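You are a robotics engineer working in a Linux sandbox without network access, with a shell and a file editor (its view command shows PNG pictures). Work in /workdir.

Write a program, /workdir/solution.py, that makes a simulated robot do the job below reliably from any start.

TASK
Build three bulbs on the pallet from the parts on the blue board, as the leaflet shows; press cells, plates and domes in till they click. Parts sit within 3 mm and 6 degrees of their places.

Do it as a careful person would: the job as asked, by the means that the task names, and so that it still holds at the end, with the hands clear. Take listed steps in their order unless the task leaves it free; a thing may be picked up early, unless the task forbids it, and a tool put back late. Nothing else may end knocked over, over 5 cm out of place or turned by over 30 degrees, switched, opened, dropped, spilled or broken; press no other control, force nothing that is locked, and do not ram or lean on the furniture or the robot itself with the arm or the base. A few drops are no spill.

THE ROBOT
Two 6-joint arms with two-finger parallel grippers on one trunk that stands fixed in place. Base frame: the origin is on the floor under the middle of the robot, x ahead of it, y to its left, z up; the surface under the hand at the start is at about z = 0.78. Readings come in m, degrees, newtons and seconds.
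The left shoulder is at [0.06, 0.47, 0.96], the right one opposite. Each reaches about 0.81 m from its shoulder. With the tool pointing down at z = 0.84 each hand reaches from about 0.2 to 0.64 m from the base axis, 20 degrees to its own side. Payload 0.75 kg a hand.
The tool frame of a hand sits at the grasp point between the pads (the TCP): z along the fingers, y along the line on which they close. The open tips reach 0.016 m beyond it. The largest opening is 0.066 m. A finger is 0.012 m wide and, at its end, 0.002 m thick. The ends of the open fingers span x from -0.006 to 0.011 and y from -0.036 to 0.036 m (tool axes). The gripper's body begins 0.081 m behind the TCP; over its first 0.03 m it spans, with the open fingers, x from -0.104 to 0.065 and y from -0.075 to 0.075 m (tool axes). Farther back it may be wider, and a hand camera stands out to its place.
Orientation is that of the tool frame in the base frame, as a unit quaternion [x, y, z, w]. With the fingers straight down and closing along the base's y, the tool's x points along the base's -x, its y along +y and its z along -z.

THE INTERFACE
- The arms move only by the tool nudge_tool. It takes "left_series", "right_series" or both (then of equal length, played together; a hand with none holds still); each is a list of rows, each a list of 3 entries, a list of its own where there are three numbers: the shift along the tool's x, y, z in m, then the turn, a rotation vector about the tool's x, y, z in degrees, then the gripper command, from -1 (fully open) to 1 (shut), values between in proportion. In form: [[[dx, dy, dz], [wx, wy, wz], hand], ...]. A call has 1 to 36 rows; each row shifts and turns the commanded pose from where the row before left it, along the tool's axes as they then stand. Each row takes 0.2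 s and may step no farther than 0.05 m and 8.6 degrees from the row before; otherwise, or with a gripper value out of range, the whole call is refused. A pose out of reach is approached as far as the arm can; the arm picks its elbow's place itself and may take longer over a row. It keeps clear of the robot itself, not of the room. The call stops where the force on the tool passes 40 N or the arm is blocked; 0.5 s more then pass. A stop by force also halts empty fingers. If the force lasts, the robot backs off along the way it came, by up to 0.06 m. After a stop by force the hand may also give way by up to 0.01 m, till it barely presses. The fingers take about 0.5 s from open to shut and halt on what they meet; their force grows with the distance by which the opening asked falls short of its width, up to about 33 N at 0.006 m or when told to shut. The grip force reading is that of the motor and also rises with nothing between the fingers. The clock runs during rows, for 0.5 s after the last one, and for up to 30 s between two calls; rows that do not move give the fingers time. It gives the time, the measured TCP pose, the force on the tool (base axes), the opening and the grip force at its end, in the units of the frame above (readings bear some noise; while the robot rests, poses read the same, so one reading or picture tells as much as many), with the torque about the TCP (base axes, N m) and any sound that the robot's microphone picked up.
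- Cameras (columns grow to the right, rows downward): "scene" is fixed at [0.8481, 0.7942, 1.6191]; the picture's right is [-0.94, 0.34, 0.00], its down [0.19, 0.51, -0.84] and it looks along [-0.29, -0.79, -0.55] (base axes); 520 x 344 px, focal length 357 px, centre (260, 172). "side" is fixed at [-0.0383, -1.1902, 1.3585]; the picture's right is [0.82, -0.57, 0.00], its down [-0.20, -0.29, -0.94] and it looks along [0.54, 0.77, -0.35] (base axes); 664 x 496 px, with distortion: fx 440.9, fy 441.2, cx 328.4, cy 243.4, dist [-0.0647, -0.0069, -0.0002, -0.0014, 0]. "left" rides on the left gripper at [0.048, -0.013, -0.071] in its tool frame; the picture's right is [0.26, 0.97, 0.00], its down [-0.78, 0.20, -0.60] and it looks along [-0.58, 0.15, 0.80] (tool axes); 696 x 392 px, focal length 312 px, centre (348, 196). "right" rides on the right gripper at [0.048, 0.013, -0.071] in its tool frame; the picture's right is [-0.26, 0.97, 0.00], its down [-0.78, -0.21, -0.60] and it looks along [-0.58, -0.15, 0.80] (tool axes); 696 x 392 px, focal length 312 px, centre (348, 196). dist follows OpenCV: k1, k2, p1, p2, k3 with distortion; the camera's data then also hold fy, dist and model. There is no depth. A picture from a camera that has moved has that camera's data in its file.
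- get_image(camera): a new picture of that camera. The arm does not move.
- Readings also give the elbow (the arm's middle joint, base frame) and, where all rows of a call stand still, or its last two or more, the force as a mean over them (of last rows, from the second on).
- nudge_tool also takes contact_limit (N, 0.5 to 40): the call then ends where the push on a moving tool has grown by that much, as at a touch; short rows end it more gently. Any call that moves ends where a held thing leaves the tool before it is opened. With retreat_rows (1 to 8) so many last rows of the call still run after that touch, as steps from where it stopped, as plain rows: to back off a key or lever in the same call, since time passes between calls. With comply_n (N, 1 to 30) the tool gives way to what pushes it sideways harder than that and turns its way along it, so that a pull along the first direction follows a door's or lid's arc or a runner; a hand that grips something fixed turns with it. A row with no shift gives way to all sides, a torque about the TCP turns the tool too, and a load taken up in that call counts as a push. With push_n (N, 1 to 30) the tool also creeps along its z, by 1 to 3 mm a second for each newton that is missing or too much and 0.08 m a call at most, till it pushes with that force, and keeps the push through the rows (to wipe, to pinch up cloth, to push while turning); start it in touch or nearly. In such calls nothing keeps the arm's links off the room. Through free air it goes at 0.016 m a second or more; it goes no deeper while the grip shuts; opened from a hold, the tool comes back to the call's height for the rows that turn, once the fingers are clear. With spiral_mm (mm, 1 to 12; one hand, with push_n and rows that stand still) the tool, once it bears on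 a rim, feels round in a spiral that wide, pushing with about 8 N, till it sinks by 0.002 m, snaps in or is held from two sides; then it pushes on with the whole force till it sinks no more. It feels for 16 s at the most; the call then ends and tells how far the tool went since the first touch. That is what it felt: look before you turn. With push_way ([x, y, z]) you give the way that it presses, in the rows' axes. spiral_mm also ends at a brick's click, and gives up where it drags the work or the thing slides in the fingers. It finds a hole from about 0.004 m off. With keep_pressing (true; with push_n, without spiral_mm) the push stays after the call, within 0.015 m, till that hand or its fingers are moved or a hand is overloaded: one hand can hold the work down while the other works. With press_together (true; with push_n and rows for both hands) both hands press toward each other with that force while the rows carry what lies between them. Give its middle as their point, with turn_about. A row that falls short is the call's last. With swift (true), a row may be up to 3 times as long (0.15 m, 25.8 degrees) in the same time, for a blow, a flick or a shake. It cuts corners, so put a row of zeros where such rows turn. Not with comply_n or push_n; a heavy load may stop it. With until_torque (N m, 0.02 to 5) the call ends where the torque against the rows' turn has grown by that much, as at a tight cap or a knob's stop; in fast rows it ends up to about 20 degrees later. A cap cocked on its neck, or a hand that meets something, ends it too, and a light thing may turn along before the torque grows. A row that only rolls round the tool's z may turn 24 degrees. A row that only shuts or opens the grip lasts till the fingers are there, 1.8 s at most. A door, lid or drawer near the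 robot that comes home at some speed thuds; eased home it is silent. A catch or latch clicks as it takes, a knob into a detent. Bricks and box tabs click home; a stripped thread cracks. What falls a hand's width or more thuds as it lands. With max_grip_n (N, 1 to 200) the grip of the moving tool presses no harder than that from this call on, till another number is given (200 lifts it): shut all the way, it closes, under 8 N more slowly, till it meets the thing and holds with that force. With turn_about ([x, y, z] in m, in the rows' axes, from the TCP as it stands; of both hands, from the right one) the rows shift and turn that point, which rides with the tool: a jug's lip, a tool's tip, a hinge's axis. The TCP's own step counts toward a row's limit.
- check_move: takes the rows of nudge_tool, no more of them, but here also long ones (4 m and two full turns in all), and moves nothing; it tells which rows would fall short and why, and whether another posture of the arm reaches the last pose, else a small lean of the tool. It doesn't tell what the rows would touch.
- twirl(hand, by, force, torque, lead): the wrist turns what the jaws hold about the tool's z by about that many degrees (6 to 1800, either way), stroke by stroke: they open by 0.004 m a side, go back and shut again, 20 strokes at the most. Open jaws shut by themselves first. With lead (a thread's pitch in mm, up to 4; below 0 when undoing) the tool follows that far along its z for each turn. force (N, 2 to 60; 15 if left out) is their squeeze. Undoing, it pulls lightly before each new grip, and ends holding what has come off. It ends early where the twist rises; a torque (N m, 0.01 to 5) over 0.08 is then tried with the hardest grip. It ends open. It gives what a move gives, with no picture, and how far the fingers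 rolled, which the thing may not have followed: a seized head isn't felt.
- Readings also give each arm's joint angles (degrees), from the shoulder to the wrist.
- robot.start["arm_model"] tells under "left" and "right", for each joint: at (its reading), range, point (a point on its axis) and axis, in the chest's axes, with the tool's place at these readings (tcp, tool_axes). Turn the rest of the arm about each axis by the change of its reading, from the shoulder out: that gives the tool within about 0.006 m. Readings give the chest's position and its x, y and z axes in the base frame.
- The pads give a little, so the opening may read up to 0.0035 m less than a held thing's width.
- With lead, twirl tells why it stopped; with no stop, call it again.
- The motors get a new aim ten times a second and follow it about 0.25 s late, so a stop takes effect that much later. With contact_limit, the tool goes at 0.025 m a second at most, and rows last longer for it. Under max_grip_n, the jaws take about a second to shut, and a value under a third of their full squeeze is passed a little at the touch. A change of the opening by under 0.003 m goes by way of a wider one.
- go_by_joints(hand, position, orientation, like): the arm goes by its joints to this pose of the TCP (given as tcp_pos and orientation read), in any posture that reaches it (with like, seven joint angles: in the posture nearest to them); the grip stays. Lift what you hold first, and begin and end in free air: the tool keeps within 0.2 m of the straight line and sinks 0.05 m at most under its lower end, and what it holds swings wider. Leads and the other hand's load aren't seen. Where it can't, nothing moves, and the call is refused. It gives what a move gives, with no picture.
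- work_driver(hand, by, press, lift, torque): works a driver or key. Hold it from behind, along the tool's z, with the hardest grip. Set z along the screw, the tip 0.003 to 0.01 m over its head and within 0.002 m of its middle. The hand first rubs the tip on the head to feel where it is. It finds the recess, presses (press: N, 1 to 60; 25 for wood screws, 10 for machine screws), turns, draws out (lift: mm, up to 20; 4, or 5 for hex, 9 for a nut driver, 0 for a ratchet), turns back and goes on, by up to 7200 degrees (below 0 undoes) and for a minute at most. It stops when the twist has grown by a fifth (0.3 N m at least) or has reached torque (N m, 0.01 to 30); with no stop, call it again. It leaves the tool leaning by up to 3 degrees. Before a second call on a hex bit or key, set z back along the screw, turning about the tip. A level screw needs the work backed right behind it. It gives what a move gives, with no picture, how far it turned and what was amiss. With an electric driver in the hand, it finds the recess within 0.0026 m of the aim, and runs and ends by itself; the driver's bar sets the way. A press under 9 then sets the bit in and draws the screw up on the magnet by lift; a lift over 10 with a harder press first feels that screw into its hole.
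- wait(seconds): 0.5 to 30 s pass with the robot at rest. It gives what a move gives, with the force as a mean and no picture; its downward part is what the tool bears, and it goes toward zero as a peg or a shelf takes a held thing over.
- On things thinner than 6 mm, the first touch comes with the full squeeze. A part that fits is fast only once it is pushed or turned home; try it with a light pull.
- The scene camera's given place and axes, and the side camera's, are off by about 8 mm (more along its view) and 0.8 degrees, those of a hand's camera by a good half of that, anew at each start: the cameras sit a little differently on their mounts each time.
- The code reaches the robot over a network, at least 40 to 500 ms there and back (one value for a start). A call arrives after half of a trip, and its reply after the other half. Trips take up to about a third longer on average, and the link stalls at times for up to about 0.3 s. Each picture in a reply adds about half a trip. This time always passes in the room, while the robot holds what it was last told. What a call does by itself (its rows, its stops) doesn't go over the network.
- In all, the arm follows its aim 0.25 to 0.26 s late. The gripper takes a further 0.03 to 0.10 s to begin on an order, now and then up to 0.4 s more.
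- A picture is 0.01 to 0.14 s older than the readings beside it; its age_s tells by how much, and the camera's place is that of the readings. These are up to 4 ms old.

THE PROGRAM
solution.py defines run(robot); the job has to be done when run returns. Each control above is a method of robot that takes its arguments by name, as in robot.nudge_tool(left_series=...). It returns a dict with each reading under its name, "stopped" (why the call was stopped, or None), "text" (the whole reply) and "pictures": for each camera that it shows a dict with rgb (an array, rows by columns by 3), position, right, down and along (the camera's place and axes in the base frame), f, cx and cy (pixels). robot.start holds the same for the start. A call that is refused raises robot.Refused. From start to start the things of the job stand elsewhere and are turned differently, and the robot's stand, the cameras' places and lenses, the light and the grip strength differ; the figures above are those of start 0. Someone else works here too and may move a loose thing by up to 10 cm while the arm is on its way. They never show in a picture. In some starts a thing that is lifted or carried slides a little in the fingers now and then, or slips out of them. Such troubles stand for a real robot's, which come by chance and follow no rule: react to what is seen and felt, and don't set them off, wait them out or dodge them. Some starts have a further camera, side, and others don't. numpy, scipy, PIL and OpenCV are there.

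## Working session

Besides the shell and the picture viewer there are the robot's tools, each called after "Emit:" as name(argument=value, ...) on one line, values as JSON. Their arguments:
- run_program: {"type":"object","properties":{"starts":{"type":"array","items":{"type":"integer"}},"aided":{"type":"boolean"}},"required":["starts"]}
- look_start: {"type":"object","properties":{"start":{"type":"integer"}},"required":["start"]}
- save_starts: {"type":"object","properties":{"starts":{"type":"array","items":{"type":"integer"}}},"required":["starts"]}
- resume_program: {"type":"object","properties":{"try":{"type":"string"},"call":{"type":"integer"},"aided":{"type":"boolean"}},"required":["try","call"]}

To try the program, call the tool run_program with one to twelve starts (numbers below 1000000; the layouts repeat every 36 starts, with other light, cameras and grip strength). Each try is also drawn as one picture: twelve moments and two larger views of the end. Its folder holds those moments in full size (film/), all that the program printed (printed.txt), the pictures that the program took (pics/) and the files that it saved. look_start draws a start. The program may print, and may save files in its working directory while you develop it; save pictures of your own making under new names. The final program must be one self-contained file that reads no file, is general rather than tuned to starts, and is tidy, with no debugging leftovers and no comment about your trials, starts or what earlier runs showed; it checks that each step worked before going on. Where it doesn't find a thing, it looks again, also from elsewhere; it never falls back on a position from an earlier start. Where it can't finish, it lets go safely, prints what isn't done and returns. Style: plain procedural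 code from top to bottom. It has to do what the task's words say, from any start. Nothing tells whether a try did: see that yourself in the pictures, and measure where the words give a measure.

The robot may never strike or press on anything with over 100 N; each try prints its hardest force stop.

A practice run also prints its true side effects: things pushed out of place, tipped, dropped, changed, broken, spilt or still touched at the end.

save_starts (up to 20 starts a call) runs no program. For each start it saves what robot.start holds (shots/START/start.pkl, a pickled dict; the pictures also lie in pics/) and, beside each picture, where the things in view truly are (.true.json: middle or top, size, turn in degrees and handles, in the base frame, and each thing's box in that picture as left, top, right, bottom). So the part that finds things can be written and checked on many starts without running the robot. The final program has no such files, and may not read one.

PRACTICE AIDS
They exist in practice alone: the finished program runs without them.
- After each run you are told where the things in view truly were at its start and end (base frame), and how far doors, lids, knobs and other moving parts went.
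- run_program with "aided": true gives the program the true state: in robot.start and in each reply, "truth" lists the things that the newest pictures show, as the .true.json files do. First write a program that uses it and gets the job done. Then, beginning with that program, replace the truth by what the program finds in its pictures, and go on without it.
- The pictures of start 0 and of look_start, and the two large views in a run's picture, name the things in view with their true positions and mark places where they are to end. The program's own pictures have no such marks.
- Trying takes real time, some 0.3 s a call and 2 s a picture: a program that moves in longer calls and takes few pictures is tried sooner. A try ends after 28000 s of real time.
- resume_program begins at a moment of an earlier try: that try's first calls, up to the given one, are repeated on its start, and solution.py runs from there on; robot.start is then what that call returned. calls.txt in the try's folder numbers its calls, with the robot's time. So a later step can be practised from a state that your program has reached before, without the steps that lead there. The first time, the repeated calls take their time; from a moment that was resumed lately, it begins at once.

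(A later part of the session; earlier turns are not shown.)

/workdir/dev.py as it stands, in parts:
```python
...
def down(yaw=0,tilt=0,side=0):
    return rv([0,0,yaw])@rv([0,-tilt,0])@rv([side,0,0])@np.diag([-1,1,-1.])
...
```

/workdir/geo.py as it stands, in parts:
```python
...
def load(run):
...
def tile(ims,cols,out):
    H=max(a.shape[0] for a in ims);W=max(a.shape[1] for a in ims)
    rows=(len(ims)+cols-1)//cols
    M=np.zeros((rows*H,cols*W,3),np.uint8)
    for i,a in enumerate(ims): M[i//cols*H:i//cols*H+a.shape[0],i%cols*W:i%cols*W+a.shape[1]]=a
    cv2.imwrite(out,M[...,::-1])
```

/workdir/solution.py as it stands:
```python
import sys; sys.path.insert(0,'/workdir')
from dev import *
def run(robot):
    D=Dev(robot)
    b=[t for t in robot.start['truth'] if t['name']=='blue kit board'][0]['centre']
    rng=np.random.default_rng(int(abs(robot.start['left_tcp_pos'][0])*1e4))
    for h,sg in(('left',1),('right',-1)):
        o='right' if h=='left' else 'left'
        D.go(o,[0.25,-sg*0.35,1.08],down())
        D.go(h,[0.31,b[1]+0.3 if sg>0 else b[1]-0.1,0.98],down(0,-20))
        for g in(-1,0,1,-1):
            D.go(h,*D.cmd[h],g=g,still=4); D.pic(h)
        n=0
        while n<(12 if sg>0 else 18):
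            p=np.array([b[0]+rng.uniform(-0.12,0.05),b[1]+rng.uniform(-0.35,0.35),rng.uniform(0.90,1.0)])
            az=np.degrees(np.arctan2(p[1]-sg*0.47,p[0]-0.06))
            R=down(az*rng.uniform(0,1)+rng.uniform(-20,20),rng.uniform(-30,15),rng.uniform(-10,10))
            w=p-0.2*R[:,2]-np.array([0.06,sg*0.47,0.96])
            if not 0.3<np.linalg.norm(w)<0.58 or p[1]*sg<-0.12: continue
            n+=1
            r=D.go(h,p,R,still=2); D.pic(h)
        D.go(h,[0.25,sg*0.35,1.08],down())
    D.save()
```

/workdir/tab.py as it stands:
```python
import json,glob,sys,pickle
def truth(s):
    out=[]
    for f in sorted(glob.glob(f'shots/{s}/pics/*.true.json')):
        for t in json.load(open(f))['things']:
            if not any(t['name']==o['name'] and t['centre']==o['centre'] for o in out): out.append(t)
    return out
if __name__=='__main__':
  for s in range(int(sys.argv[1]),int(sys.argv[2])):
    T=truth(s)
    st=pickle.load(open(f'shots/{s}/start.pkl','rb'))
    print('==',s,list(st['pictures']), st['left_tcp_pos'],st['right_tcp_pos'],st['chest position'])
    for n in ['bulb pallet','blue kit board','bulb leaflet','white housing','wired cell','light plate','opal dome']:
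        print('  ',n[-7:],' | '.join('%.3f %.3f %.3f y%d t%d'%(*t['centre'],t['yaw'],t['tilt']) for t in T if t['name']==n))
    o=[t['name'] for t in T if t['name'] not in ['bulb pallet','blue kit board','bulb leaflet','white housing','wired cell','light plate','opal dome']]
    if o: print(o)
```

```bash
cd /workdir; mkdir -p src
cat > build.sh <<'E'
#!/bin/sh
cd /workdir; python3 - <<'P'
import glob
open('core.py','w').write('\n\n\n'.join(open(f).read().strip('\n') for f in sorted(glob.glob('src/*.py')))+'\n')
P
E
chmod +x build.sh
cat > src/1_base.py <<'E'
"""Build three bulbs on the pallet: housings, then cells, then plates, then domes.

All places are in the board's frame: the origin lies on the floor under the middle of the blue
board, x points away from the robot, y along the board and z up. Poses are 4 x 4 matrices,
lengths are metres and angles are degrees.
"""
import cv2
import numpy as np
from scipy import ndimage
from scipy.spatial.transform import Rotation

UP = np.array([0.0, 0.0, 1.0])
HANDS = ("left", "right")

# The board and what is fixed on it.
MAT_Z, BOARD_Z = 0.780, 0.788
BOARD_HALF = (0.12, 0.38)
PALLET_X, PALLET_HALF, PALLET_Z = 0.058, (0.038, 0.135), 0.7996
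SOCKETS = [np.array([PALLET_X, y, 0.844]) for y in (0.095, 0.0, -0.095)]
SOCKET_RADII = (0.0258, 0.0212)
PEGS = [(0.062, 0.210), (0.062, 0.322), (-0.055, 0.285)]
CELL_RINGS = [(-0.07, 0.055), (-0.07, 0.115), (-0.07, 0.175)]
PLATE_PADS = [(-0.07, -0.035), (-0.07, -0.130), (-0.07, -0.225)]
DOME_PADS = [(0.062, -0.210), (0.062, -0.322), (-0.055, -0.328)]
HOLDERS = [(xy, radius, top) for places, radius, top in (
    (PEGS, 0.0091, 0.8105), (CELL_RINGS, 0.014, 0.8057), (PLATE_PADS, 0.02, 0.797),
    (DOME_PADS, 0.033, 0.795)) for xy in places]

# The arm, and a finger in the tool's frame with y counted from half the opening.
UPPER_ARM, FOREARM, WRIST_TO_TCP = 0.3058, 0.2999, 0.1999
FULL_OPENING = 0.066
FINGERTIP = np.array([0.0043, 0.0, 0.0155])
FINGER_EDGES = np.array([[(7.59, 0.05, 15.59), (-1.2, -0.14, 15.17)],
                         [(-1.18, 0.1, 13.5), (-17.01, 4.51, -30.0)],
                         [(18.33, 21.9, -30.0), (9.57, 3.02, 13.5)]]) / 1000
FINGER_WEDGE = np.array([(9.2, 0, 15.6), (9.2, 2.1, 15.6), (-0.6, 0, 15.2), (-0.6, 2.1, 15.2),
                         (22.4, 6.6, -50), (22.4, 30.6, -50), (-24.3, 6.6, -50),
                         (-24.3, 30, -50)]) / 1000
FINGER_ROOT = np.array([(x, y, z) for x, z in ((19, -36), (27, -45), (29, -52), (26, -59), (0, -59))
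                        for y in (6, 31)]) / 1000


# ---------------------------------------------------------------- geometry

def unit(v):
    v = np.asarray(v, float)
    return v / (np.linalg.norm(v, axis=-1, keepdims=True) + 1e-12)


def cross(a, b):
    return np.array([a[1] * b[2] - a[2] * b[1], a[2] * b[0] - a[0] * b[2], a[0] * b[1] - a[1] * b[0]])


def turn(vector):
    """The rotation matrix of a rotation vector."""
    return cv2.Rodrigues(np.radians(np.asarray(vector, float)))[0]


def turn_vector(rotation):
    return Rotation.from_matrix(rotation).as_rotvec(degrees=True)


def angle_between(a, b):
    return float(np.degrees(np.arctan2(np.linalg.norm(cross(a, b)), np.dot(a, b))))


def angle_about(a, b, axis):
    return float(np.degrees(np.arctan2(cross(a, b) @ axis, np.dot(a, b))))


def turn_onto(a, b):
    """The least rotation that takes direction a to direction b."""
    return turn(unit(cross(a, b)) * angle_between(a, b))


def pose(place=(0, 0, 0), rotation=None):
    result = np.eye(4)
    result[:3, 3] = place
    if rotation is not None:
        result[:3, :3] = rotation
    return result


def inverse(frame):
    return pose(-frame[:3, :3].T @ frame[:3, 3], frame[:3, :3].T)


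def apply(frame, points):
    return np.asarray(points) @ frame[:3, :3].T + frame[:3, 3]


def shifted(frame, by):
    return pose(frame[:3, 3] + by, frame[:3, :3])


def nudged(frame, step):
    """The pose after a step of six numbers: a shift and a turn about its own origin."""
    return pose(frame[:3, 3] + step[:3], turn(step[3:6]) @ frame[:3, :3])


def step_between(a, b):
    return np.r_[b[:3, 3] - a[:3, 3], turn_vector(b[:3, :3] @ a[:3, :3].T)]


def turned_about(point, vector):
    rotation = turn(vector)
    return pose(point - rotation @ point, rotation)


def pointing(yaw, lean=0.0, roll=0.0):
    """Tool axes: the camera faces towards yaw, and the fingers lean that way from straight down."""
    return turn([0, 0, yaw]) @ turn([0, -lean, 0]) @ turn([roll, 0, 0]) @ np.diag([-1.0, 1.0, -1.0])


def spokes(count):
    angles = np.arange(count) * 2 * np.pi / count
    return np.stack([np.cos(angles), np.sin(angles), 0 * angles], -1)


def circle(centre, radius, count):
    return np.asarray(centre) + radius * spokes(count)


# ---------------------------------------------------------------- the arms

# What the motors' readings miss: six joint offsets, the shoulder's place and tilt, and the
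# tool's place and turn. These are the sizes to be expected of them.
ERROR_SIZES = np.array([3, 1, 1, 2.5, 2.5, 2.5] + [0.025, 0.025, 0.003, 0.4, 0.4]
                       + [0.002] * 3 + [0.4] * 3)


def read_pose(reply, hand):
    return pose(reply[hand + "_tcp_pos"], Rotation.from_quat(reply[hand + "_orientation"]).as_matrix())


def linkage(arm, read):
    """The joints' axes and a point on each, for a tool pose as the motors read it."""
    shoulder, along = arm["shoulder"], read[:3, 2]
    wrist = read[:3, 3] - WRIST_TO_TCP * along
    span = wrist - shoulder
    length = np.linalg.norm(span)
    out = unit([span[0], span[1], 0.0])
    side = cross(UP, out)
    cosine = (UPPER_ARM ** 2 + length ** 2 - FOREARM ** 2) / (2 * UPPER_ARM * length)
    rise = np.arcsin(span[2] / length) + np.arccos(min(cosine, 1.0))
    elbow = shoulder + UPPER_ARM * (np.cos(rise) * out + np.sin(rise) * UP)
    fore = unit(wrist - elbow)
    return [UP, side, side, fore, unit(cross(fore, along)), along], [shoulder, shoulder, elbow] + [wrist] * 3


def true_pose(arm, read, errors=None):
    """Where the tool truly is, in the board's frame, when the motors read this pose."""
    errors = arm["errors"] if errors is None else errors
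    result = arm["base"] @ pose(errors[6:9]) @ turned_about(arm["shoulder"], [*errors[9:11], 0])
    for axis, point, offset in zip(*linkage(arm, read), errors):
        result = result @ turned_about(point, axis * offset)
    return result @ read @ pose(errors[11:14], turn(errors[14:17]))


def pose_to_read(arm, target):
    """The reading at which the tool is truly at the target."""
    read = inverse(arm["base"]) @ target
    for _ in range(4):
        read = read @ inverse(true_pose(arm, read)) @ target
    return read


def posture(arm, target):
    """Shoulder-to-wrist distance and the three wrist angles at a pose of the tool."""
    read = inverse(arm["base"]) @ shifted(target, -arm["base"][:3, :3] @ arm["errors"][6:9])
    (_, side, _, fore, bend, along), points = linkage(arm, read)
    return (np.linalg.norm(points[3] - points[0]), angle_about(side, bend, fore),
            angle_between(fore, along), angle_about(bend, read[:3, 1], along))


def reachable(arm, target, stretch=0.588):
    length, twist, bend, roll = posture(arm, target)
    return 0.16 < length < stretch and abs(twist) < 120 and 12 < bend < 121 and abs(roll) < 165


def outward(arm, place):
    """The direction, as a yaw, in which the arm reaches out to a place."""
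    way = np.asarray(place)[:2] - apply(arm["base"], arm["shoulder"])[:2]
    return float(np.degrees(np.arctan2(way[1], way[0])))


def tool_pose(job, hand):
    return true_pose(job[hand], read_pose(job["reply"], hand))


def opening(job, hand):
    return job["reply"][hand + "_opening"]


def grip_for(width):
    return float(np.clip(1 - 2 * width / FULL_OPENING, -1, 1))


def send(job, hand, rows, **options):
    """Play rows on one hand, and keep track of the pose that it is commanded to."""
    arm = job[hand]
    reply = job["reply"] = job["robot"].nudge_tool(**{hand + "_series": rows}, **options)
    for shift, vector, _ in rows:
        arm["aim"] = arm["aim"] @ pose(shift, turn(vector))
    arm["grip"] = rows[-1][2]
    read = read_pose(reply, hand)
    lag = step_between(read, arm["aim"])
    if reply["stopped"] or np.linalg.norm(lag[:3]) > 0.02 or np.linalg.norm(lag[3:]) > 4:
        arm["aim"] = read
    return reply


def rows_between(start, end, grip, pace):
    """Rows along a straight line from one commanded pose to another."""
    step = step_between(start, end)
    count = int(max(np.linalg.norm(step[:3]) / pace, np.linalg.norm(step[3:]) / min(8, 300 * pace))) + 1
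    rows = []
    for k in range(count):
        axes = nudged(start, step * k / count)[:3, :3]
        rows.append([(axes.T @ step[:3] / count).tolist(), (axes.T @ step[3:] / count).tolist(), grip])
    return rows


def still_rows(count, grip):
    return [[[0, 0, 0], [0, 0, 0], grip] for _ in range(count)]


def move(job, hand, *targets, pace=0.03, **options):
    """Go through the poses in straight lines. False if the arm was stopped on the way."""
    arm = job[hand]
    rows, start = [], arm["aim"]
    for target in targets:
        end = pose_to_read(arm, target)
        rows += rows_between(start, end, arm["grip"], pace)
        start = end
    rows += still_rows(1, arm["grip"])
    for k in range(0, len(rows), 36):
        if send(job, hand, rows[k:k + 36], **options)["stopped"]:
            return False
    return True


def set_grip(job, hand, grip, **options):
    return send(job, hand, still_rows(3, grip), **options)
E
cat > src/2_cam.py <<'E'
# ---------------------------------------------------------------- pictures and edges

def picture_pose(picture):
    u, _, v = np.linalg.svd(np.array([picture["right"], picture["down"], picture["along"]]).T)
    return pose(picture["position"], u @ v)


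def make_view(picture, frame):
    return {"rgb": picture["rgb"], "frame": frame, "f": picture["f"],
            "centre": np.array([picture["cx"], picture["cy"]]) - 0.5}


def project(view, points, frame=None):
    frame = view["frame"] if frame is None else frame
    local = (np.asarray(points) - frame[:3, 3]) @ frame[:3, :3]
    pixels = local[..., :2] / np.maximum(local[..., 2:], 1e-3) * view["f"] + view["centre"]
    return np.clip(pixels, -9000, 9000)


def sample(image, pixels):
    """Values of an image at an array of pixels; zero outside it."""
    flat = np.ascontiguousarray(pixels, np.float32).reshape(-1, 2)
    width = 4096 if len(flat) > 4096 else max(len(flat), 1)
    grid = np.resize(flat, (max(-(-len(flat) // width), 1), width, 2))
    values = cv2.remap(image, grid, None, cv2.INTER_LINEAR).reshape((-1,) + image.shape[2:])
    return values[:len(flat)].reshape(pixels.shape[:-1] + image.shape[2:])


def smooth(view, sigma=0.7):
    return cv2.GaussianBlur(view["rgb"].astype(np.float32), (0, 0), sigma)


def fill_hull(mask, pixels, value=1):
    cv2.fillConvexPoly(mask, cv2.convexHull(np.round(pixels).astype(np.int32)), value)


def free_of_fingers(view, mount, width):
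    """The mask of the pixels that the fingers leave free."""
    hidden = np.zeros(view["rgb"].shape[:2], np.uint8)
    for side in (-1, 1):
        for shape in (FINGER_WEDGE, FINGER_ROOT):
            fill_hull(hidden, project(view, (shape + [0, width / 2, 0]) * [1, side, 1], mount))
    hidden[[0, -1]] = hidden[:, [0, -1]] = 1
    return 1 - cv2.dilate(hidden, np.ones((5, 5), np.uint8))


def image_normals(view, points, tangents, outwards, frame=None):
    """Pixels of points on an edge, and there the edge's normal towards its outer side."""
    pixels = project(view, points, frame)
    along = unit(project(view, points + 1e-4 * tangents, frame) - pixels)
    normals = np.stack([-along[:, 1], along[:, 0]], -1)
    facing = ((project(view, points + 1e-4 * outwards, frame) - pixels) * normals).sum(1)
    return pixels, normals * np.where(facing < 0, -1, 1)[:, None]


def seek_edges(image, free, pixels, normals, reach, least, channel=None):
    """Along each normal, the steepest fall of the image within reach: its pixel, and if it counts."""
    offsets = np.arange(-reach - 1.5, reach + 1.51, 0.5)
    line = pixels[:, None] + offsets[None, :, None] * normals[:, None]
    index = np.arange(len(pixels))
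    profile = sample(image, line)
    if channel is not None:
        profile = profile[index, :, channel]
    fall = profile[:, :-4] - profile[:, 4:]
    seen = sample(free, line) > 0
    fall = fall * (seen[:, :-4] & seen[:, 4:])
    best = np.argmax(fall[:, 1:-1], 1) + 1
    before, peak, after = fall[index, best - 1], fall[index, best], fall[index, best + 1]
    found = (peak > least) & (peak >= before) & (peak >= after) & (np.minimum(before, after) > 0)
    offset = offsets[best + 2] + 0.25 * (before - after) / np.minimum(before - 2 * peak + after, -1e-6)
    return pixels + normals * np.where(found, offset, 0)[:, None], found


def slopes(function, sizes):
    """A function's value at zero and its Jacobian there."""
    value = function(np.zeros(len(sizes)))
    steps = np.diag(np.asarray(sizes) * 1e-3)
    return value, np.array([(function(step) - value) / step.sum() for step in steps]).T


def trust(misses, reach):
    return 1 / (1 + (4 * misses / reach) ** 2) ** 2


def random_search(score, sizes, rounds):
    """The best of ever narrower clouds of guesses."""
    random = np.random.default_rng(0)
    best = np.zeros(len(sizes))
    top = score(best)
    for scale, count in rounds:
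        for guess in best + random.normal(size=(count, len(sizes))) * sizes * scale:
            value = score(guess)
            if value > top:
                best, top = guess, value
    return best


# ---------------------------------------------------------------- finding the board

def blueness(view):
    rgb = smooth(view, 1.2)
    return (rgb[..., 2] - rgb[..., 0]) / (rgb[..., 2] + rgb[..., 0] + 20)


def on_board(points, margin=0.0):
    return (abs(points[..., 0]) < BOARD_HALF[0] + margin) & (abs(points[..., 1]) < BOARD_HALF[1] + margin)


def find_board(views):
    """The board's rough pose in the robot's frame, and how well it stands out as a blue oblong."""
    cell = 0.005
    xs, ys = np.arange(-0.1, 1.0, cell), np.arange(-1.0, 1.0, cell)
    grid = np.stack([*np.meshgrid(xs, ys, indexing="ij"), np.full((len(xs), len(ys)), BOARD_Z)], -1)
    votes, seen = np.zeros(grid.shape[:2], np.float32), np.zeros(grid.shape[:2], np.float32)
    for view in views:
        pixels = project(view, grid)
        free = view.get("free", np.ones(view["rgb"].shape[:2], np.uint8))
        votes += sample(((blueness(view) > 0.15) * free).astype(np.float32), pixels)
        seen += sample(free, pixels)
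    blue = np.minimum(1.5 * votes / np.maximum(seen, 1), 1)
    span = np.arange(-92, 93) * cell
    patch = np.stack([*np.meshgrid(span, span, indexing="ij"), np.zeros((len(span),) * 2)], -1)
    best = (-1.0, None)
    for yaw in sorted(np.arange(-20, 21, 2.0), key=abs):
        local = patch @ turn([0, 0, yaw])
        inside = on_board(local) & ~(abs(local[..., :2] - [PALLET_X, 0]) < PALLET_HALF).all(-1)
        around = on_board(local, 0.05) & ~on_board(local)
        kernel = (inside / inside.sum() - around / around.sum()).astype(np.float32)
        match = cv2.filter2D(blue, -1, kernel, borderType=cv2.BORDER_CONSTANT)
        i, j = np.unravel_index(np.argmax(match), match.shape)
        if match[i, j] > best[0] + 0.005:
            best = (match[i, j], pose([xs[i], ys[j], 0], turn([0, 0, yaw])))
    return best[1], best[0]


# ---------------------------------------------------------------- calibration

def finger_edges(view, mount, width):
    points, tangents, outwards = [], [], []
    for side in (-1, 1):
        mirror = np.array([1, side, 1])
        for (start, end), count, out in zip(FINGER_EDGES, (10, 30, 30), ([0, 0, 1], [-1, 0, 0], [1, 1, 1])):
            points.append((np.linspace(start, end, count + 4)[2:-2] + [0, width / 2, 0]) * mirror)
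            tangents.append(np.tile((end - start) * mirror, (count, 1)))
            outwards.append(np.tile(out * mirror, (count, 1)))
    points = np.vstack(points)
    return (points,) + image_normals(view, points, unit(np.vstack(tangents)), np.vstack(outwards), mount)


def calibrate_mount(arm, views):
    """Find how the camera sits on the hand, from the outlines of the fingers."""
    sizes = np.array([0.004] * 3 + [0.4] * 3)
    bright = [smooth(view).max(2) for view in views]
    backdrop = np.max([b for b, view in zip(bright, views) if view["width"] > FULL_OPENING - 0.001], 0)
    backdrop = cv2.GaussianBlur(np.clip(backdrop, 50, 130), (0, 0), 2)
    points, _, normals = finger_edges(views[0], arm["read_mount"], FULL_OPENING)

    def contrast(shift):
        pixels = project(views[0], points, shifted(arm["read_mount"], shift))
        return (sample(backdrop, pixels + 3 * normals) - sample(backdrop, pixels - 3 * normals)).sum()

    error = np.r_[random_search(contrast, sizes[:3], ((1.2, 2500), (0.4, 400), (0.15, 200))), 0, 0, 0]
    whole = np.ones(backdrop.shape, np.uint8)
    for reach in (8, 6, 4, 3, 2, 2):
        mount = nudged(arm["read_mount"], error)
        normal, pull = np.diag(1 / sizes ** 2), -error / sizes ** 2
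        for view, image in zip(views, bright):
            spots, pixels, ways = finger_edges(view, mount, view["width"])
            edges, found = seek_edges(-image, whole, pixels, ways, reach, 20)
            misses, jacobian = slopes(
                lambda step: ((project(view, spots, nudged(mount, step)) - edges) * ways).sum(1), sizes)
            weights = found * trust(misses, reach)
            normal += jacobian.T @ (weights[:, None] * jacobian)
            pull -= jacobian.T @ (weights * misses)
        error = error + np.linalg.solve(normal, pull)
    arm["mount"] = nudged(arm["read_mount"], error)


def landmarks():
    """Points on the edges of the board and its fixtures, their outward directions and a channel."""
    points, outwards, channels = [], [], []
    for x, half, z, channel in ((0, BOARD_HALF, BOARD_Z, 0), (PALLET_X, PALLET_HALF, PALLET_Z, 1)):
        for out in spokes(4).round():
            middle = np.array([x, 0, z]) + out * [*half, 0]
            side = cross(UP, out) * [*half, 0] * 0.95
            count = int(np.linalg.norm(side) / 0.0035)
            points.append(np.linspace(middle - side, middle + side, count))
            outwards.append(np.tile(out, (count, 1)))
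            channels += [channel] * count
    rims = [((*xy, top), radius, 1) for xy, radius, top in HOLDERS]
    rims += [(socket, radius, sense) for socket in SOCKETS for radius, sense in zip(SOCKET_RADII, (1, -1))]
    for centre, radius, sense in rims:
        count = int(8 + 800 * radius)
        points.append(circle(centre, radius, count))
        outwards.append(sense * spokes(count))
        channels += [1] * count
    return np.vstack(points), np.vstack(outwards), np.array(channels)


def camera_pose(arm, view, errors=None):
    return true_pose(arm, view["read"], errors) @ arm["mount"]


def camera_slopes(arm, view):
    """How the camera's pose changes with the arm's errors."""
    frame = camera_pose(arm, view)
    return slopes(lambda step: step_between(frame, camera_pose(arm, view, arm["errors"] + step)), ERROR_SIZES)[1]


def align_by_colour(arm, views):
    """A first estimate of the arm's errors, from where the pictures are blue."""
    grid = np.stack(np.meshgrid(np.arange(-0.18, 0.181, 0.012), np.arange(-0.44, 0.441, 0.012),
                                [BOARD_Z]), -1).reshape(-1, 3)
    pallet = [(PALLET_X + i * PALLET_HALF[0], j * PALLET_HALF[1], PALLET_Z) for i in (-1, 1) for j in (-1, 1)]
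    tests = []
    for view in views:
        view["frame"] = camera_pose(arm, view)
        pixels = project(view, grid)
        near = (abs(pixels - view["centre"]) < view["centre"] + 50).all(1)
        covered = np.zeros(view["free"].shape, np.uint8)
        for shape in [pallet] + [np.vstack([circle(s, 0.026, 12), circle(s - 0.04 * UP, 0.026, 12)]) for s in SOCKETS]:
            fill_hull(covered, project(view, shape))
        expected = np.where(on_board(grid) & (sample(covered, pixels) == 0), 1.0, -1.0)
        blue = np.clip((blueness(view) - 0.15) / 0.16, -0.5, 0.5)
        tests.append((view, camera_slopes(arm, view), grid[near], expected[near], blue * view["free"]))

    def agreement(step):
        return sum(sample(blue, project(view, spots, nudged(view["frame"], jacobian @ step))) @ expected
                   for view, jacobian, spots, expected, blue in tests)

    rounds = [(scale, 120) for scale in (0.7, 0.7, 0.5, 0.4, 0.3, 0.25, 0.2, 0.15, 0.1, 0.1, 0.07, 0.05)]
    arm["errors"] = arm["errors"] + random_search(agreement, ERROR_SIZES, rounds)


def landmark_evidence(arm, view, reach):
    """What one picture's landmarks say about the arm's errors, as normal equations."""
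    frame = view["frame"] = camera_pose(arm, view)
    points, outwards, channels = landmarks()
    pixels, normals = image_normals(view, points, np.cross(UP, outwards), outwards)
    seen = (sample(view["free"], pixels) > 0) & ((points - frame[:3, 3]) @ frame[:3, 2] > 0.03)
    if not seen.any():
        return 0.0, 0.0, 0, 0
    points, pixels, normals = points[seen], pixels[seen], normals[seen]
    rgb = smooth(view)
    image = np.dstack([rgb[..., 2] - rgb[..., 0], rgb[..., 0]])
    edges, found = seek_edges(image, view["free"], pixels, normals, reach, 12, channels[seen])
    misses, jacobian = slopes(lambda step: ((project(view, points, nudged(frame, step)) - edges) * normals).sum(1),
                              [0.01] * 3 + [1] * 3)
    weights = found * trust(misses, reach)
    normal = jacobian.T @ (weights[:, None] * jacobian)
    damping = np.linalg.inv(np.eye(6) + normal @ np.diag([0.0002 ** 2] * 3 + [0.04 ** 2] * 3))
    chain = camera_slopes(arm, view)
    information = chain.T @ damping @ normal @ chain
    pull = information @ arm["errors"] - chain.T @ damping @ jacobian.T @ (weights * misses)
    return information, pull, int((found & (abs(misses) < 0.8)).sum()), len(points)


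def learn_errors(arm, views, reaches):
    """Fold the landmarks of these pictures into the arm's errors. Gives the share that fit."""
    for reach in reaches:
        information, pull, fitting, seen = [sum(column) for column in
                                            zip(*[landmark_evidence(arm, view, reach) for view in views])]
        arm["errors"] = np.linalg.solve(arm["information"] + information, arm["pull"] + pull)
    arm["information"] = arm["information"] + information
    arm["pull"] = arm["pull"] + pull
    for view in views:
        view["frame"] = camera_pose(arm, view)
    return fitting / max(seen, 1)


def snapshot(job, hand):
    arm = job[hand]
    picture = job["robot"].get_image(camera=hand)["pictures"][hand]
    view = make_view(picture, None)
    view.update(hand=hand, width=opening(job, hand), read=picture_pose(picture) @ inverse(arm["read_mount"]))
    view.update(frame=camera_pose(arm, view), free=free_of_fingers(view, arm["mount"], view["width"]))
    return view


def look(job, hand):
    """A picture from the hand with its camera's true pose; it also sharpens the calibration."""
    view = snapshot(job, hand)
    learn_errors(job[hand], [view], (3, 2))
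    view["tool"] = true_pose(job[hand], view["read"])
    return view


def calibrate(arm, views):
    """Learn the camera's mount and the arm's errors from scratch. True if the landmarks fit."""
    calibrate_mount(arm, views)
    for view in views:
        view["free"] = free_of_fingers(view, arm["mount"], view["width"])
    arm.update(information=np.diag(1 / ERROR_SIZES ** 2), pull=np.zeros(len(ERROR_SIZES)))
    align_by_colour(arm, views)
    arm["fit"] = learn_errors(arm, views, (14, 12, 10, 8, 6, 5, 4, 3, 2, 2))
    return arm["fit"] > 0.4


def new_arm(start, hand):
    read = read_pose(start, hand)
    mount = inverse(read) @ picture_pose(start["pictures"][hand])
    return {"shoulder": np.array(start["chest position"]) + start["arm_model"][hand]["point"][1],
            "base": np.eye(4), "errors": np.zeros(len(ERROR_SIZES)), "aim": read, "grip": -1.0,
            "read_mount": mount, "mount": mount, "held": None}
E
./build.sh; cat > t.py <<'E'
from core import *
import pickle,time,geo
from tab import truth
np.set_printoptions(precision=4,suppress=True,linewidth=160)
o=[]
for s in range(38):
    st=pickle.load(open(f'shots/{s}/start.pkl','rb'));views=[]
    for c in('scene','left','right'):
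        p=st['pictures'][c];v=make_view(p,picture_pose(p))
        if c!='scene': v['free']=free_of_fingers(v,new_arm(st,c)['mount'],.066)
        views.append(v)
    B,q=find_board(views);b=[t for t in truth(s) if t['name']=='blue kit board'][0]['centre']
    o.append('%d:%d,%d,%d q%.2f'%(s,*((B[:2,3]-b[:2])*1000),turn_vector(B[:3,:3])[2],q))
print(' | '.join(o))
for run,b in (('005_start0',(.375,-.15)),('005_start3',(.375,-.05)),('005_start8',(.475,-.05)),('005_start17',(.425,-.1))):
    st,V=geo.load(run)
    for h in HANDS:
        arm=new_arm(st,h);arm['base']=inverse(pose([b[0]+.015,b[1]-.02,0],turn([0,0,2])));views=[]
        for v in [v for v in V if v['cam']==h][1:9]:
            w=make_view(v['pic'],None);w.update(width=v['r'][h+'_opening'],read=picture_pose(v['pic'])@inverse(arm['read_mount']));views.append(w)
        del views[1]
        t=time.time();ok=calibrate(arm,views);print(run,h,round(arm['fit'],2),round(time.time()-t,1),step_between(arm['read_mount'],arm['mount'])[:3],arm['errors'][:9])
E
python3 t.py
```

```text
0:0,15,-2 q0.61 | 1:-4,-9,-2 q0.59 | 2:5,5,-2 q0.63 | 3:-24,15,2 q0.63 | 4:-9,-24,-2 q0.58 | 5:25,-4,-2 q0.63 | 6:25,20,0 q0.59 | 7:-4,-14,-2 q0.58 | 8:-4,25,-2 q0.65 | 9:-9,20,2 q0.55 | 10:-9,20,0 q0.62 | 11:10,5,-2 q0.58 | 12:30,5,2 q0.67 | 13:-9,20,-2 q0.60 | 14:-4,10,2 q0.60 | 15:-24,-4,-2 q0.59 | 16:0,-4,0 q0.64 | 17:-4,20,0 q0.62 | 18:-14,15,0 q0.61 | 19:-4,-14,-2 q0.64 | 20:10,25,2 q0.61 | 21:30,-14,2 q0.63 | 22:15,5,-2 q0.64 | 23:5,20,0 q0.52 | 24:25,10,0 q0.56 | 25:0,0,0 q0.65 | 26:-9,-19,-2 q0.57 | 27:5,0,2 q0.62 | 28:-14,5,-2 q0.66 | 29:10,-4,-2 q0.64 | 30:-19,45,-4 q0.65 | 31:10,10,-2 q0.61 | 32:5,0,2 q0.56 | 33:-34,10,-2 q0.59 | 34:10,5,-2 q0.60 | 35:0,-14,0 q0.62 | 36:10,-9,-2 q0.67 | 37:-4,20,-2 q0.60
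005_start0 left 0.19 2.8 [ 0.0017  0.003  -0.0005] [ 1.5498 -0.1904 -0.7872 -2.0968 -1.7953  2.1607 -0.0098 -0.0083  0.0005]
005_start0 right 0.72 4.3 [ 0.0036 -0.0038  0.0015] [ 1.0289 -0.2     0.2257  3.4537  0.1689  1.2549  0.0276 -0.0336  0.0006]
005_start3 left 0.09 2.5 [-0.0001  0.0017  0.0005] [ 0.65   -2.7496 -0.0689  1.7016  1.8808  0.294  -0.021  -0.0235  0.0012]
005_start3 right 0.73 2.4 [ 0.0015 -0.0047 -0.0063] [ 2.2097 -0.0385  0.1945 -0.7782  1.332   3.2189  0.0351 -0.0288  0.0006]
005_start8 left 0.28 2.4 [ 0.0036 -0.0002 -0.0008] [ 1.0782 -0.5351  0.562  -0.4684  0.8519  1.1229  0.0085 -0.0208 -0.0007]
005_start8 right 0.73 2.4 [-0.0056  0.0013  0.0068] [ 1.9068 -0.3815  0.5976  0.3927 -0.4955 -1.0068  0.0308 -0.0349  0.0009]
005_start17 left 0.84 2.4 [ 0.0028 -0.0008  0.0015] [ 2.1368 -0.3915 -0.0432 -0.4951  1.3601 -2.135  -0.0003 -0.0325 -0.    ]
005_start17 right 0.06 2.6 [ 0.0004 -0.0014  0.0014] [ 0.718  -1.0513 -1.5328  2.7989  0.8264 -0.8933  0.0046 -0.0471  0.0036]
```

```bash
cd /workdir; python3 - <<'E'
s=open('src/2_cam.py').read()
a=s.index('def align_by_colour');b=s.index('def landmark_evidence')
s=s[:a]+'''def landmark_image(view, rough):
    """Channel 0 falls outwards at the board's edge, and channel 1 at a fixture's rim."""
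    rgb = smooth(view)
    if not rough:
        return np.dstack([rgb[..., 2] - rgb[..., 0], rgb[..., 0]])
    blue = blueness(view) > 0.12
    dark = ~blue & (rgb.max(2) < 120)
    return np.dstack([cv2.GaussianBlur(10.0 * blue - 10.0 * dark, (0, 0), 0.6), 0 * blue]).astype(np.float32)


'''+s[b:]
s=s.replace('''    rgb = smooth(view)
    image = np.dstack([rgb[..., 2] - rgb[..., 0], rgb[..., 0]])
    edges, found''','''    image = landmark_image(view, rough=reach > 10)
    edges, found''')
s=s.replace('''    align_by_colour(arm, views)
    arm["fit"] = learn_errors(arm, views, (14, 12, 10, 8, 6, 5, 4, 3, 2, 2))''','''    arm["fit"] = learn_errors(arm, views, (110, 80, 60, 40, 25, 15, 8, 6, 4, 3, 2, 2))''')
s=s.replace("    weights = found * trust(misses, reach)\n    normal = jacobian.T","    weights = found * trust(misses, reach) / max(1.0, reach / 6) ** 2\n    normal = jacobian.T")
s=s.replace("0.025, 0.025, 0.003","0.04, 0.04, 0.003")
open('src/2_cam.py','w').write(s)
E
sed -i 's/0.025, 0.025, 0.003/0.04, 0.04, 0.003/' src/1_base.py; ./build.sh; cat > t.py <<'E'
from core import *
import pickle,time,geo
np.set_printoptions(precision=4,suppress=True,linewidth=160)
rng=np.random.default_rng(1)
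for run,b in (('005_start0',(.375,-.15)),('005_start3',(.375,-.05)),('005_start8',(.475,-.05)),('005_start17',(.425,-.1))):
    st,V=geo.load(run)
    for h in HANDS:
      o=[]
      for k in range(4):
        arm=new_arm(st,h);arm['base']=inverse(pose([*(b+rng.normal(size=2)*.02),0],turn([0,0,rng.normal()*2])));views=[]
        for v in [v for v in V if v['cam']==h][1:9]:
            w=make_view(v['pic'],None);w.update(width=v['r'][h+'_opening'],read=picture_pose(v['pic'])@inverse(arm['read_mount']));views.append(w)
        del views[1]
        t=time.time();ok=calibrate(arm,views);o.append(round(arm['fit'],2))
      print(run,h,o,round(time.time()-t,1),arm['errors'][:9])
E
python3 t.py
```

```text
005_start0 left [0.77, 0.77, 0.77, 0.77] 2.6 [ 1.3158 -0.2125  0.0419 -0.7861 -0.5444  1.4794 -0.0078 -0.0049 -0.0004]
005_start0 right [0.72, 0.72, 0.72, 0.72] 2.1 [ 1.0398 -0.2218  0.2177  3.4381  0.1533  1.2605  0.0071  0.012   0.0007]
005_start3 left [0.1, 0.78, 0.78, 0.78] 2.4 [ 1.032   0.0829  0.0249  1.1387  3.1633  0.1275  0.04    0.0041 -0.0001]
005_start3 right [0.72, 0.72, 0.72, 0.72] 1.9 [-0.7939 -0.0333  0.2001 -0.7782  1.3242  3.2269 -0.0001  0.0079  0.0006]
005_start8 left [0.68, 0.68, 0.68, 0.68] 1.7 [-1.0496  0.2575 -0.2924  1.1634  1.1053  0.7251  0.0082 -0.0201 -0.0012]
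005_start8 right [0.74, 0.74, 0.74, 0.74] 2.1 [-0.6794 -0.3901  0.6145  0.3926 -0.53   -0.9965  0.0017  0.0281  0.001 ]
005_start17 left [0.84, 0.84, 0.85, 0.84] 2.5 [-2.2405 -0.3995 -0.0504 -0.4848  1.3754 -2.1264  0.0323 -0.0178 -0.0001]
005_start17 right [0.68, 0.68, 0.68, 0.68] 1.9 [-5.1468  0.2405  0.1805  2.021   1.0346  1.3038 -0.0292  0.0481  0.0005]
```

```bash
cd /workdir; cat > src/5_go.py <<'E'
# ---------------------------------------------------------------- getting about

TRAVEL_Z = 1.0


def travel(job, hand, target, height=TRAVEL_Z):
    """Rise, cross over at a safe height and come down to the target."""
    arm = job[hand]
    start = tool_pose(job, hand)
    ends = [within_reach(arm, shifted(end, UP * max(height - end[2, 3], 0))) for end in (start, target)]
    rolls = [posture(arm, end)[3] for end in ends]
    if abs(rolls[0] - rolls[1]) > 120:
        middle = (ends[0][:3, 3] + ends[1][:3, 3]) / 2
        ends.insert(1, within_reach(arm, pose(middle, pointing(outward(arm, middle) - sum(rolls) / 2))))
    return move(job, hand, *ends, target, pace=0.04)


def within_reach(arm, target):
    """The pose itself, or else the same drawn in towards the shoulder."""
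    inward = -turn([0, 0, outward(arm, target[:3, 3])])[:, 0]
    for _ in range(40):
        if posture(arm, target)[0] < 0.59:
            break
        target = shifted(target, 0.005 * inward)
    return target


def park(job, hand):
    arm = job[hand]
    place = apply(arm["base"], arm["shoulder"] + [0.22, 0, 0.1])
    if np.linalg.norm(tool_pose(job, hand)[:3, 3] - place) > 0.04:
        travel(job, hand, pose(place, pointing(outward(arm, place))))


def viewing_pose(arm, target, distance, slant, yaw):
    """The tool's pose that shows the target just above the fingertips, seen at this slant."""
    axes = pointing(yaw, slant - 20)
    return pose(target - distance * pointing(yaw, slant)[:, 2] - axes @ arm["read_mount"][:3, 3], axes)


def survey_poses(arm):
    """Poses from which this arm overlooks its share of the board."""
    poses = []
    for k, y in enumerate((-0.38, -0.23, -0.08, 0.08, 0.23, 0.38)):
        for x, slants, swing in ((-0.08, (5, 15, 25), 25), (0.11, (22, 32, 40), -20)):
            target = np.array([x, y, BOARD_Z])
            yaw = 0.6 * outward(arm, target) + swing * (-1) ** k
            for slant in slants:
                option = viewing_pose(arm, target, 0.28 / np.cos(np.radians(slant)), slant, yaw)
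                if reachable(arm, option):
                    poses.append(option)
                    break
    return poses


def set_up(robot):
    """Find the board, overlook it with both hands and calibrate them on it."""
    start = robot.start
    job = {"robot": robot, "reply": start, "survey": []}
    views = [make_view(start["pictures"]["scene"], picture_pose(start["pictures"]["scene"]))]
    for hand in HANDS:
        job[hand] = new_arm(start, hand)
        view = make_view(start["pictures"][hand], picture_pose(start["pictures"][hand]))
        views.append(dict(view, free=free_of_fingers(view, job[hand]["mount"], opening(job, hand))))
    board, _ = find_board(views)
    for hand in HANDS:
        job[hand]["base"] = inverse(board)
    for hand, other in (HANDS, HANDS[::-1]):
        park(job, other)
        poses = survey_poses(job[hand])
        views = []
        for target in (poses[-8:] if hand == "left" else poses[:10]):
            travel(job, hand, target, height=0)
            views.append(snapshot(job, hand))
        set_grip(job, hand, 0.0)
        views.append(snapshot(job, hand))
        set_grip(job, hand, -1.0)
        calibrate(job[hand], views)
        job["survey"] += views
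    return job
E
./build.sh
cat > exp.py <<'E'
"""helpers for experiments"""
from core import *
import pickle,core
np.set_printoptions(precision=4,suppress=True,linewidth=160)
def slim(job): return {k:v for k,v in job.items() if k not in('robot',)}
def dump(o,n): pickle.dump(o,open(n,'wb'))
def things(job,r=None):
    r=r or job['robot'].start
    if 'b0' not in job: job['b0']=np.array([t for t in job['robot'].start['truth'] if t['name']=='blue kit board'][0]['centre'][:2]+[0])
    return [dict(t,c=np.array(t['centre'])-job['b0']) for t in r['truth'] if t['name'] in('white housing','wired cell','light plate','opal dome')]
def near(job,name,xy,r=None):
    return min([t for t in things(job,r) if name in t['name']],key=lambda t:np.linalg.norm(t['c'][:2]-xy[:2]))
def err(job,h,T):
    s=step_between(T,tool_pose(job,h));return np.r_[s[:3]*1000,s[3:]].round(1)
def jog(job,h,step,n=1,still=0,**k):
    a=job[h];return send(job,h,rows_between(a['aim'],nudged(a['aim'],step),a['grip'],max(np.linalg.norm(step[:3])/n*1.01,0.004))+still_rows(still,a['grip']),**k)
def fix(job,h,T,gain=1,still=0):
    return jog(job,h,gain*step_between(read_pose(job['reply'],h),pose_to_read(job[h],T)),still=still)
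E
cat > solution.py <<'E'
import sys; sys.path.insert(0,'/workdir')
from exp import *
def run(robot):
    job=set_up(robot); print([job[h]['fit'] for h in HANDS],len(job['survey']))
    h='right';arm=job[h];V=[]
    rng=np.random.default_rng(0)
    T0=pose([0.058,0,0.93],pointing(20))
    travel(job,h,T0)
    for mode in('plain','still','gain','dither'):
      for k in range(4):
        T=shifted(T0,rng.uniform(-1,1,3)*[.02,.02,.015])
        move(job,h,T);o=[err(job,h,T)[:3]]
        if mode=='dither':
            rows=[];A=arm['aim'];cur=A
            for i,a in enumerate((6,5,4,3,2,1,0)):
                for s in(1,-1):
                    nx=shifted(A,s*a*1e-3*np.array([.7,-.7,.7*(-1)**i]));rows+=rows_between(cur,nx,-1,.05);cur=nx
            send(job,h,rows);o.append(err(job,h,T)[:3])
        for i in range(5):
            fix(job,h,T,gain=.6 if mode=='gain' else 1,still=3 if mode=='still' else 0);o.append(err(job,h,T)[:3])
        print(mode,*o,err(job,h,T)[3:])
    def shot(h,c,dist,slant,yaw):
        T=viewing_pose(job[h],c,dist,slant,yaw)
        if not reachable(job[h],T): print('unreachable',c,yaw);return
        travel(job,h,T,0.95);V.append(look(job,h))
    d=near(job,'dome',np.array([-.082,-.418]))['c'];p=near(job,'plate',np.array([-.079,-.127]))['c']
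    shot(h,d,.13,62,-60);shot(h,d,.13,45,-30);shot(h,d,.14,60,0);shot(h,d,.15,10,0)
    shot(h,p,.12,55,30);shot(h,p,.11,10,30);shot(h,p,.11,40,90)
    shot(h,np.array([.058,-.095,.83]),.13,5,20);shot(h,np.array([.058,-.095,.83]),.14,25,20)
    T=pose([-.1,-.1,1.0],pointing(30));travel(job,h,T)
    H='left'
    for yaw,c,sl in((-90,[-.1,-.1,1.08],90),(-70,[-.1,-.1,1.08],80)):
        shot(H,np.array(c),.35,sl,yaw)
    travel(job,h,pose([-.1,-.1,1.0],pointing(90)));V.append(snapshot(job,H))
    park(job,h)
    c=near(job,'cell',np.array([-.038,.185]))['c'];g=near(job,'housing',np.array([.175,.438]))['c']
    shot(H,c,.17,50,-120);shot(H,c,.17,45,-60);shot(H,c,.17,45,0);shot(H,c+[0,0,.02],.12,5,-40)
    shot(H,g,.16,60,0);shot(H,g,.16,60,-20);shot(H,g+[0,0,.02],.15,15,0)
    g=near(job,'housing',np.array([-.094,.308]))['c'];shot(H,g+[0,0,.02],.13,0,-40);shot(H,g+[0,0,.02],.13,25,-40)
    dump((slim(job),V,things(job)),'job.pkl')
E
```

```text
(no output)
```

Emit:
run_program(starts=[0], aided=true)

```text
start 0: the program ran to its end; ended at 219 s after 173 calls; force stops 0; side effects: none; picture: runs/006_start0/film.png
truly, at the start (base frame, m): white housing middle [0.437, 0.06, 0.824], turned -90.0 degrees; white housing middle [0.55, 0.288, 0.816], turned -24.0 degrees; white housing middle [0.281, 0.158, 0.824], turned -33.0 degrees; wired cell middle [0.337, 0.035, 0.825], turned -16.0 degrees; light plate middle [0.273, -0.126, 0.795], turned 72.0 degrees; opal dome middle [0.437, -0.36, 0.815], turned -90.0 degrees; wired cell middle [0.285, 0.066, 0.825], turned -5.0 degrees; light plate middle [0.296, -0.277, 0.804], turned 16.0 degrees; opal dome middle [0.457, -0.531, 0.809], turned -35.0 degrees; wired cell middle [0.347, -0.08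, 0.825], turned 59.0 degrees; light plate middle [0.305, -0.375, 0.804], turned 50.0 degrees; opal dome middle [0.293, -0.568, 0.8], turned 93.0 degrees; bulb pallet middle [0.433, -0.15, 0.816], turned -90.0 degrees; blue kit board middle [0.375, -0.15, 0.796], turned -90.0 degrees; bulb leaflet middle [0.612, -0.159, 0.913], turned -91.0 degrees
truly, at the end (base frame, m): white housing middle [0.437, 0.06, 0.824], turned -90.0 degrees; white housing middle [0.55, 0.288, 0.816], turned -24.0 degrees; white housing middle [0.281, 0.158, 0.824], turned -33.0 degrees; wired cell middle [0.337, 0.035, 0.825], turned -16.0 degrees; light plate middle [0.273, -0.126, 0.795], turned 72.0 degrees; opal dome middle [0.437, -0.36, 0.815], turned -90.0 degrees; wired cell middle [0.285, 0.066, 0.825], turned -5.0 degrees; light plate middle [0.296, -0.277, 0.804], turned 16.0 degrees; opal dome middle [0.457, -0.531, 0.809], turned -35.0 degrees; wired cell middle [0.347, -0.08, 0.825], turned 59.0 degrees; light plate middle [0.305, -0.375, 0.804], turned 50.0 degrees; opal dome middle [0.293, -0.568, 0.8], turned 93.0 degrees; bulb pallet middle [0.433, -0.15, 0.816], turned -90.0 degrees; blue kit board middle [0.375, -0.15, 0.796], turned -90.0 degrees; battery middle [0.288, -0.78, 0.793], turned -4.0 degrees; driver board middle [0.362, -0.782, 0.786], turned to -0.0 degrees (shut 0.0, open 170.0)
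truly, parts that move: green press button slides from 0 (shut) to 5 (open) mm: -0 at the start, -0 to -0 on the way, -0 at the end; driver board turns from 0 (shut) to 170 (open) degrees: -0 at the start, -0 to -0 on the way, -0 at the end; driver board turns from 0 (shut) to 170 (open) degrees: -0 at the start, -0 to -0 on the way, -0 at the end; driver board turns from 0 (shut) to 170 (open) degrees: -0 at the start, -0 to -0 on the way, -0 at the end; battery lead turns from 0 (shut) to 110 (open) degrees: -0 at the start, -0 to -0 on the way, -0 at the end; press ram slides from 0 (shut) to 105 (open) mm: 0 at the start, 0 to 0 on the way, 0 at the end
[0.7400122925629994, 0.7382899628252788] 17
plain [-1.2  4.5  6.4] [ 0.2  1.2 -0. ] [-0.4 -1.5 -2.2] [ 0.7 -0.3 -2.5] [ 1.  -1.6 -3.3] [ 0.  -2.3 -3.3] [-0.5  0.2 -0.1]
plain [  1.2  -4.  -14. ] [ 0.5  0.1 -0.3] [1.4 1.1 3.1] [1.  0.1 3.4] [0.3 0.5 3.5] [0.4 1.2 2.2] [ 0.3 -0.5  0. ]
plain [-2.3 -0.5  0.2] [-0.5  1.4 -0.3] [-0.1  0.3 -0.2] [-0.1  0.2 -0.1] [-0.   0.2 -0.1] [ 0.5 -0.9 -0.1] [-0.3 -0.1 -0.4]
plain [-3.7 -0.9 -0.1] [ 0.2  1.7 -1. ] [ 2.3  2.7 -1.3] [ 0.8  0.1 -1.4] [ 0.3 -0.9 -1.5] [ 0.3 -0.6 -2.3] [-0.3  0.2  0. ]
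still [ 1.1  2.6 -9.3] [-1.7  1.4  1.1] [-0.8  0.   0.6] [ 0.2 -0.3  0.6] [ 0.2 -0.2 -0. ] [-1.1 -0.9  0.3] [-0.   0.2 -0.2]
still [ 2.1 -2.   0.7] [ 2.8  1.4 -1.3] [-0.2  0.7 -1.4] [-1.5 -0.1 -3.4] [-1.5  0.  -3.5] [-0.8  0.8  1.9] [ 0.3 -0.3  0.2]
still [ 0.1  2.9 -1.3] [ 0.5  1.2 -2.5] [-1.  -0.3 -3.1] [-1.2 -1.7 -2.7] [ 0.  -0.8 -0. ] [ 0.2 -0.7  0.4] [-0.  0.  0.]
still [-1.6 -2.7 -8.3] [ 1.  -0.4 -2.5] [1.5 1.4 1.9] [1.7 1.8 1.4] [-0.   0.6  1.4] [-0.1  0.8  0.6] [ 0.1 -0.1  0.1]
gain [-1.8  0.9 -2. ] [-0.5  1.7  0.3] [-0.2  1.9  0.4] [0.  1.5 0.4] [0.1 1.1 0.6] [ 0.2  0.5 -4. ] [-0.   0.   0.2]
gain [-2.6 -1.4 -1.2] [0.1 0.9 0. ] [0.3 1.  0.3] [1.6 1.6 0.1] [ 1.6  1.5 -0.9] [ 0.8  1.  -1.9] [-0.   0.  -0.1]
gain [-0.1  2.4 -7.9] [-0.4  2.  -3.9] [-0.6  0.1 -2.5] [ 0.1  0.6 -0. ] [-0.1 -0.1  0.1] [-0.2 -0.3  0.2] [0.  0.2 0.1]
gain [ 0.2 -3.6 -0.4] [-0.  -2.2 -0.3] [ 0.6  0.1 -0.1] [0.6 0.7 0.3] [0.6 0.8 0.3] [ 1.2  1.5 -0. ] [ 0.2 -0.2 -0. ]
dither [ 1.5 -4.9 -6. ] [ 0.6 -0.5 -2.2] [ 0.3 -0.7 -2.2] [ 0.3 -0.7 -2. ] [ 0.7 -0.2 -1.9] [ 0.4  0.3 -1.6] [ 0.3  1.4 -0.2] [ 0.  -0.2 -0.1]
dither [ 0.1  3.4 -7.5] [ 0.4  0.8 -7.5] [-0.5  0.6 -1.9] [1.2 2.1 2.2] [-1.  -0.2  1.5] [0.2 0.8 1.4] [-0.2 -1.3  0.3] [-0.2 -0.2  0. ]
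dither [-1.6 -0.5  0.6] [0.3 0.  1.1] [ 2.  -0.1  0.5] [0.2 0.4 0.3] [-0.2 -0.3  0.1] [-0.3  1.  -0.2] [-0.1  1.2 -0.9] [0.2 0.  0.3]
dither [-2.6  0.4  0.1] [ 1.3 -0.2  1.8] [2.1 0.6 1.6] [ 0.6 -0.2 -1.6] [ 0.4 -0.2 -1.7] [-0.7 -0.2 -2.8] [-2.4 -1.5 -2.5] [-0.5  0.7 -0.1]
unreachable [-0.082 -0.418  0.8  ] -60
unreachable [-0.082 -0.418  0.8  ] 0
unreachable [-0.079 -0.127  0.804] 30
unreachable [-0.038  0.185  0.845] -40
unreachable [0.175 0.438 0.816] -20
```

```bash
cd /workdir
python3 - <<'E'
from exp import *
import geo
job,V,T=pickle.load(open('runs/006_start0/job.pkl','rb'))
print(len(V))
ims=[]
for i,v in enumerate(V):
    im=cv2.resize(v['rgb'],None,fx=.55,fy=.55,interpolation=cv2.INTER_AREA);cv2.putText(im,str(i),(3,16),0,.6,(255,255,0),2);ims.append(im)
geo.tile(ims,4,'v/a.png')
E
```

```text
16
```

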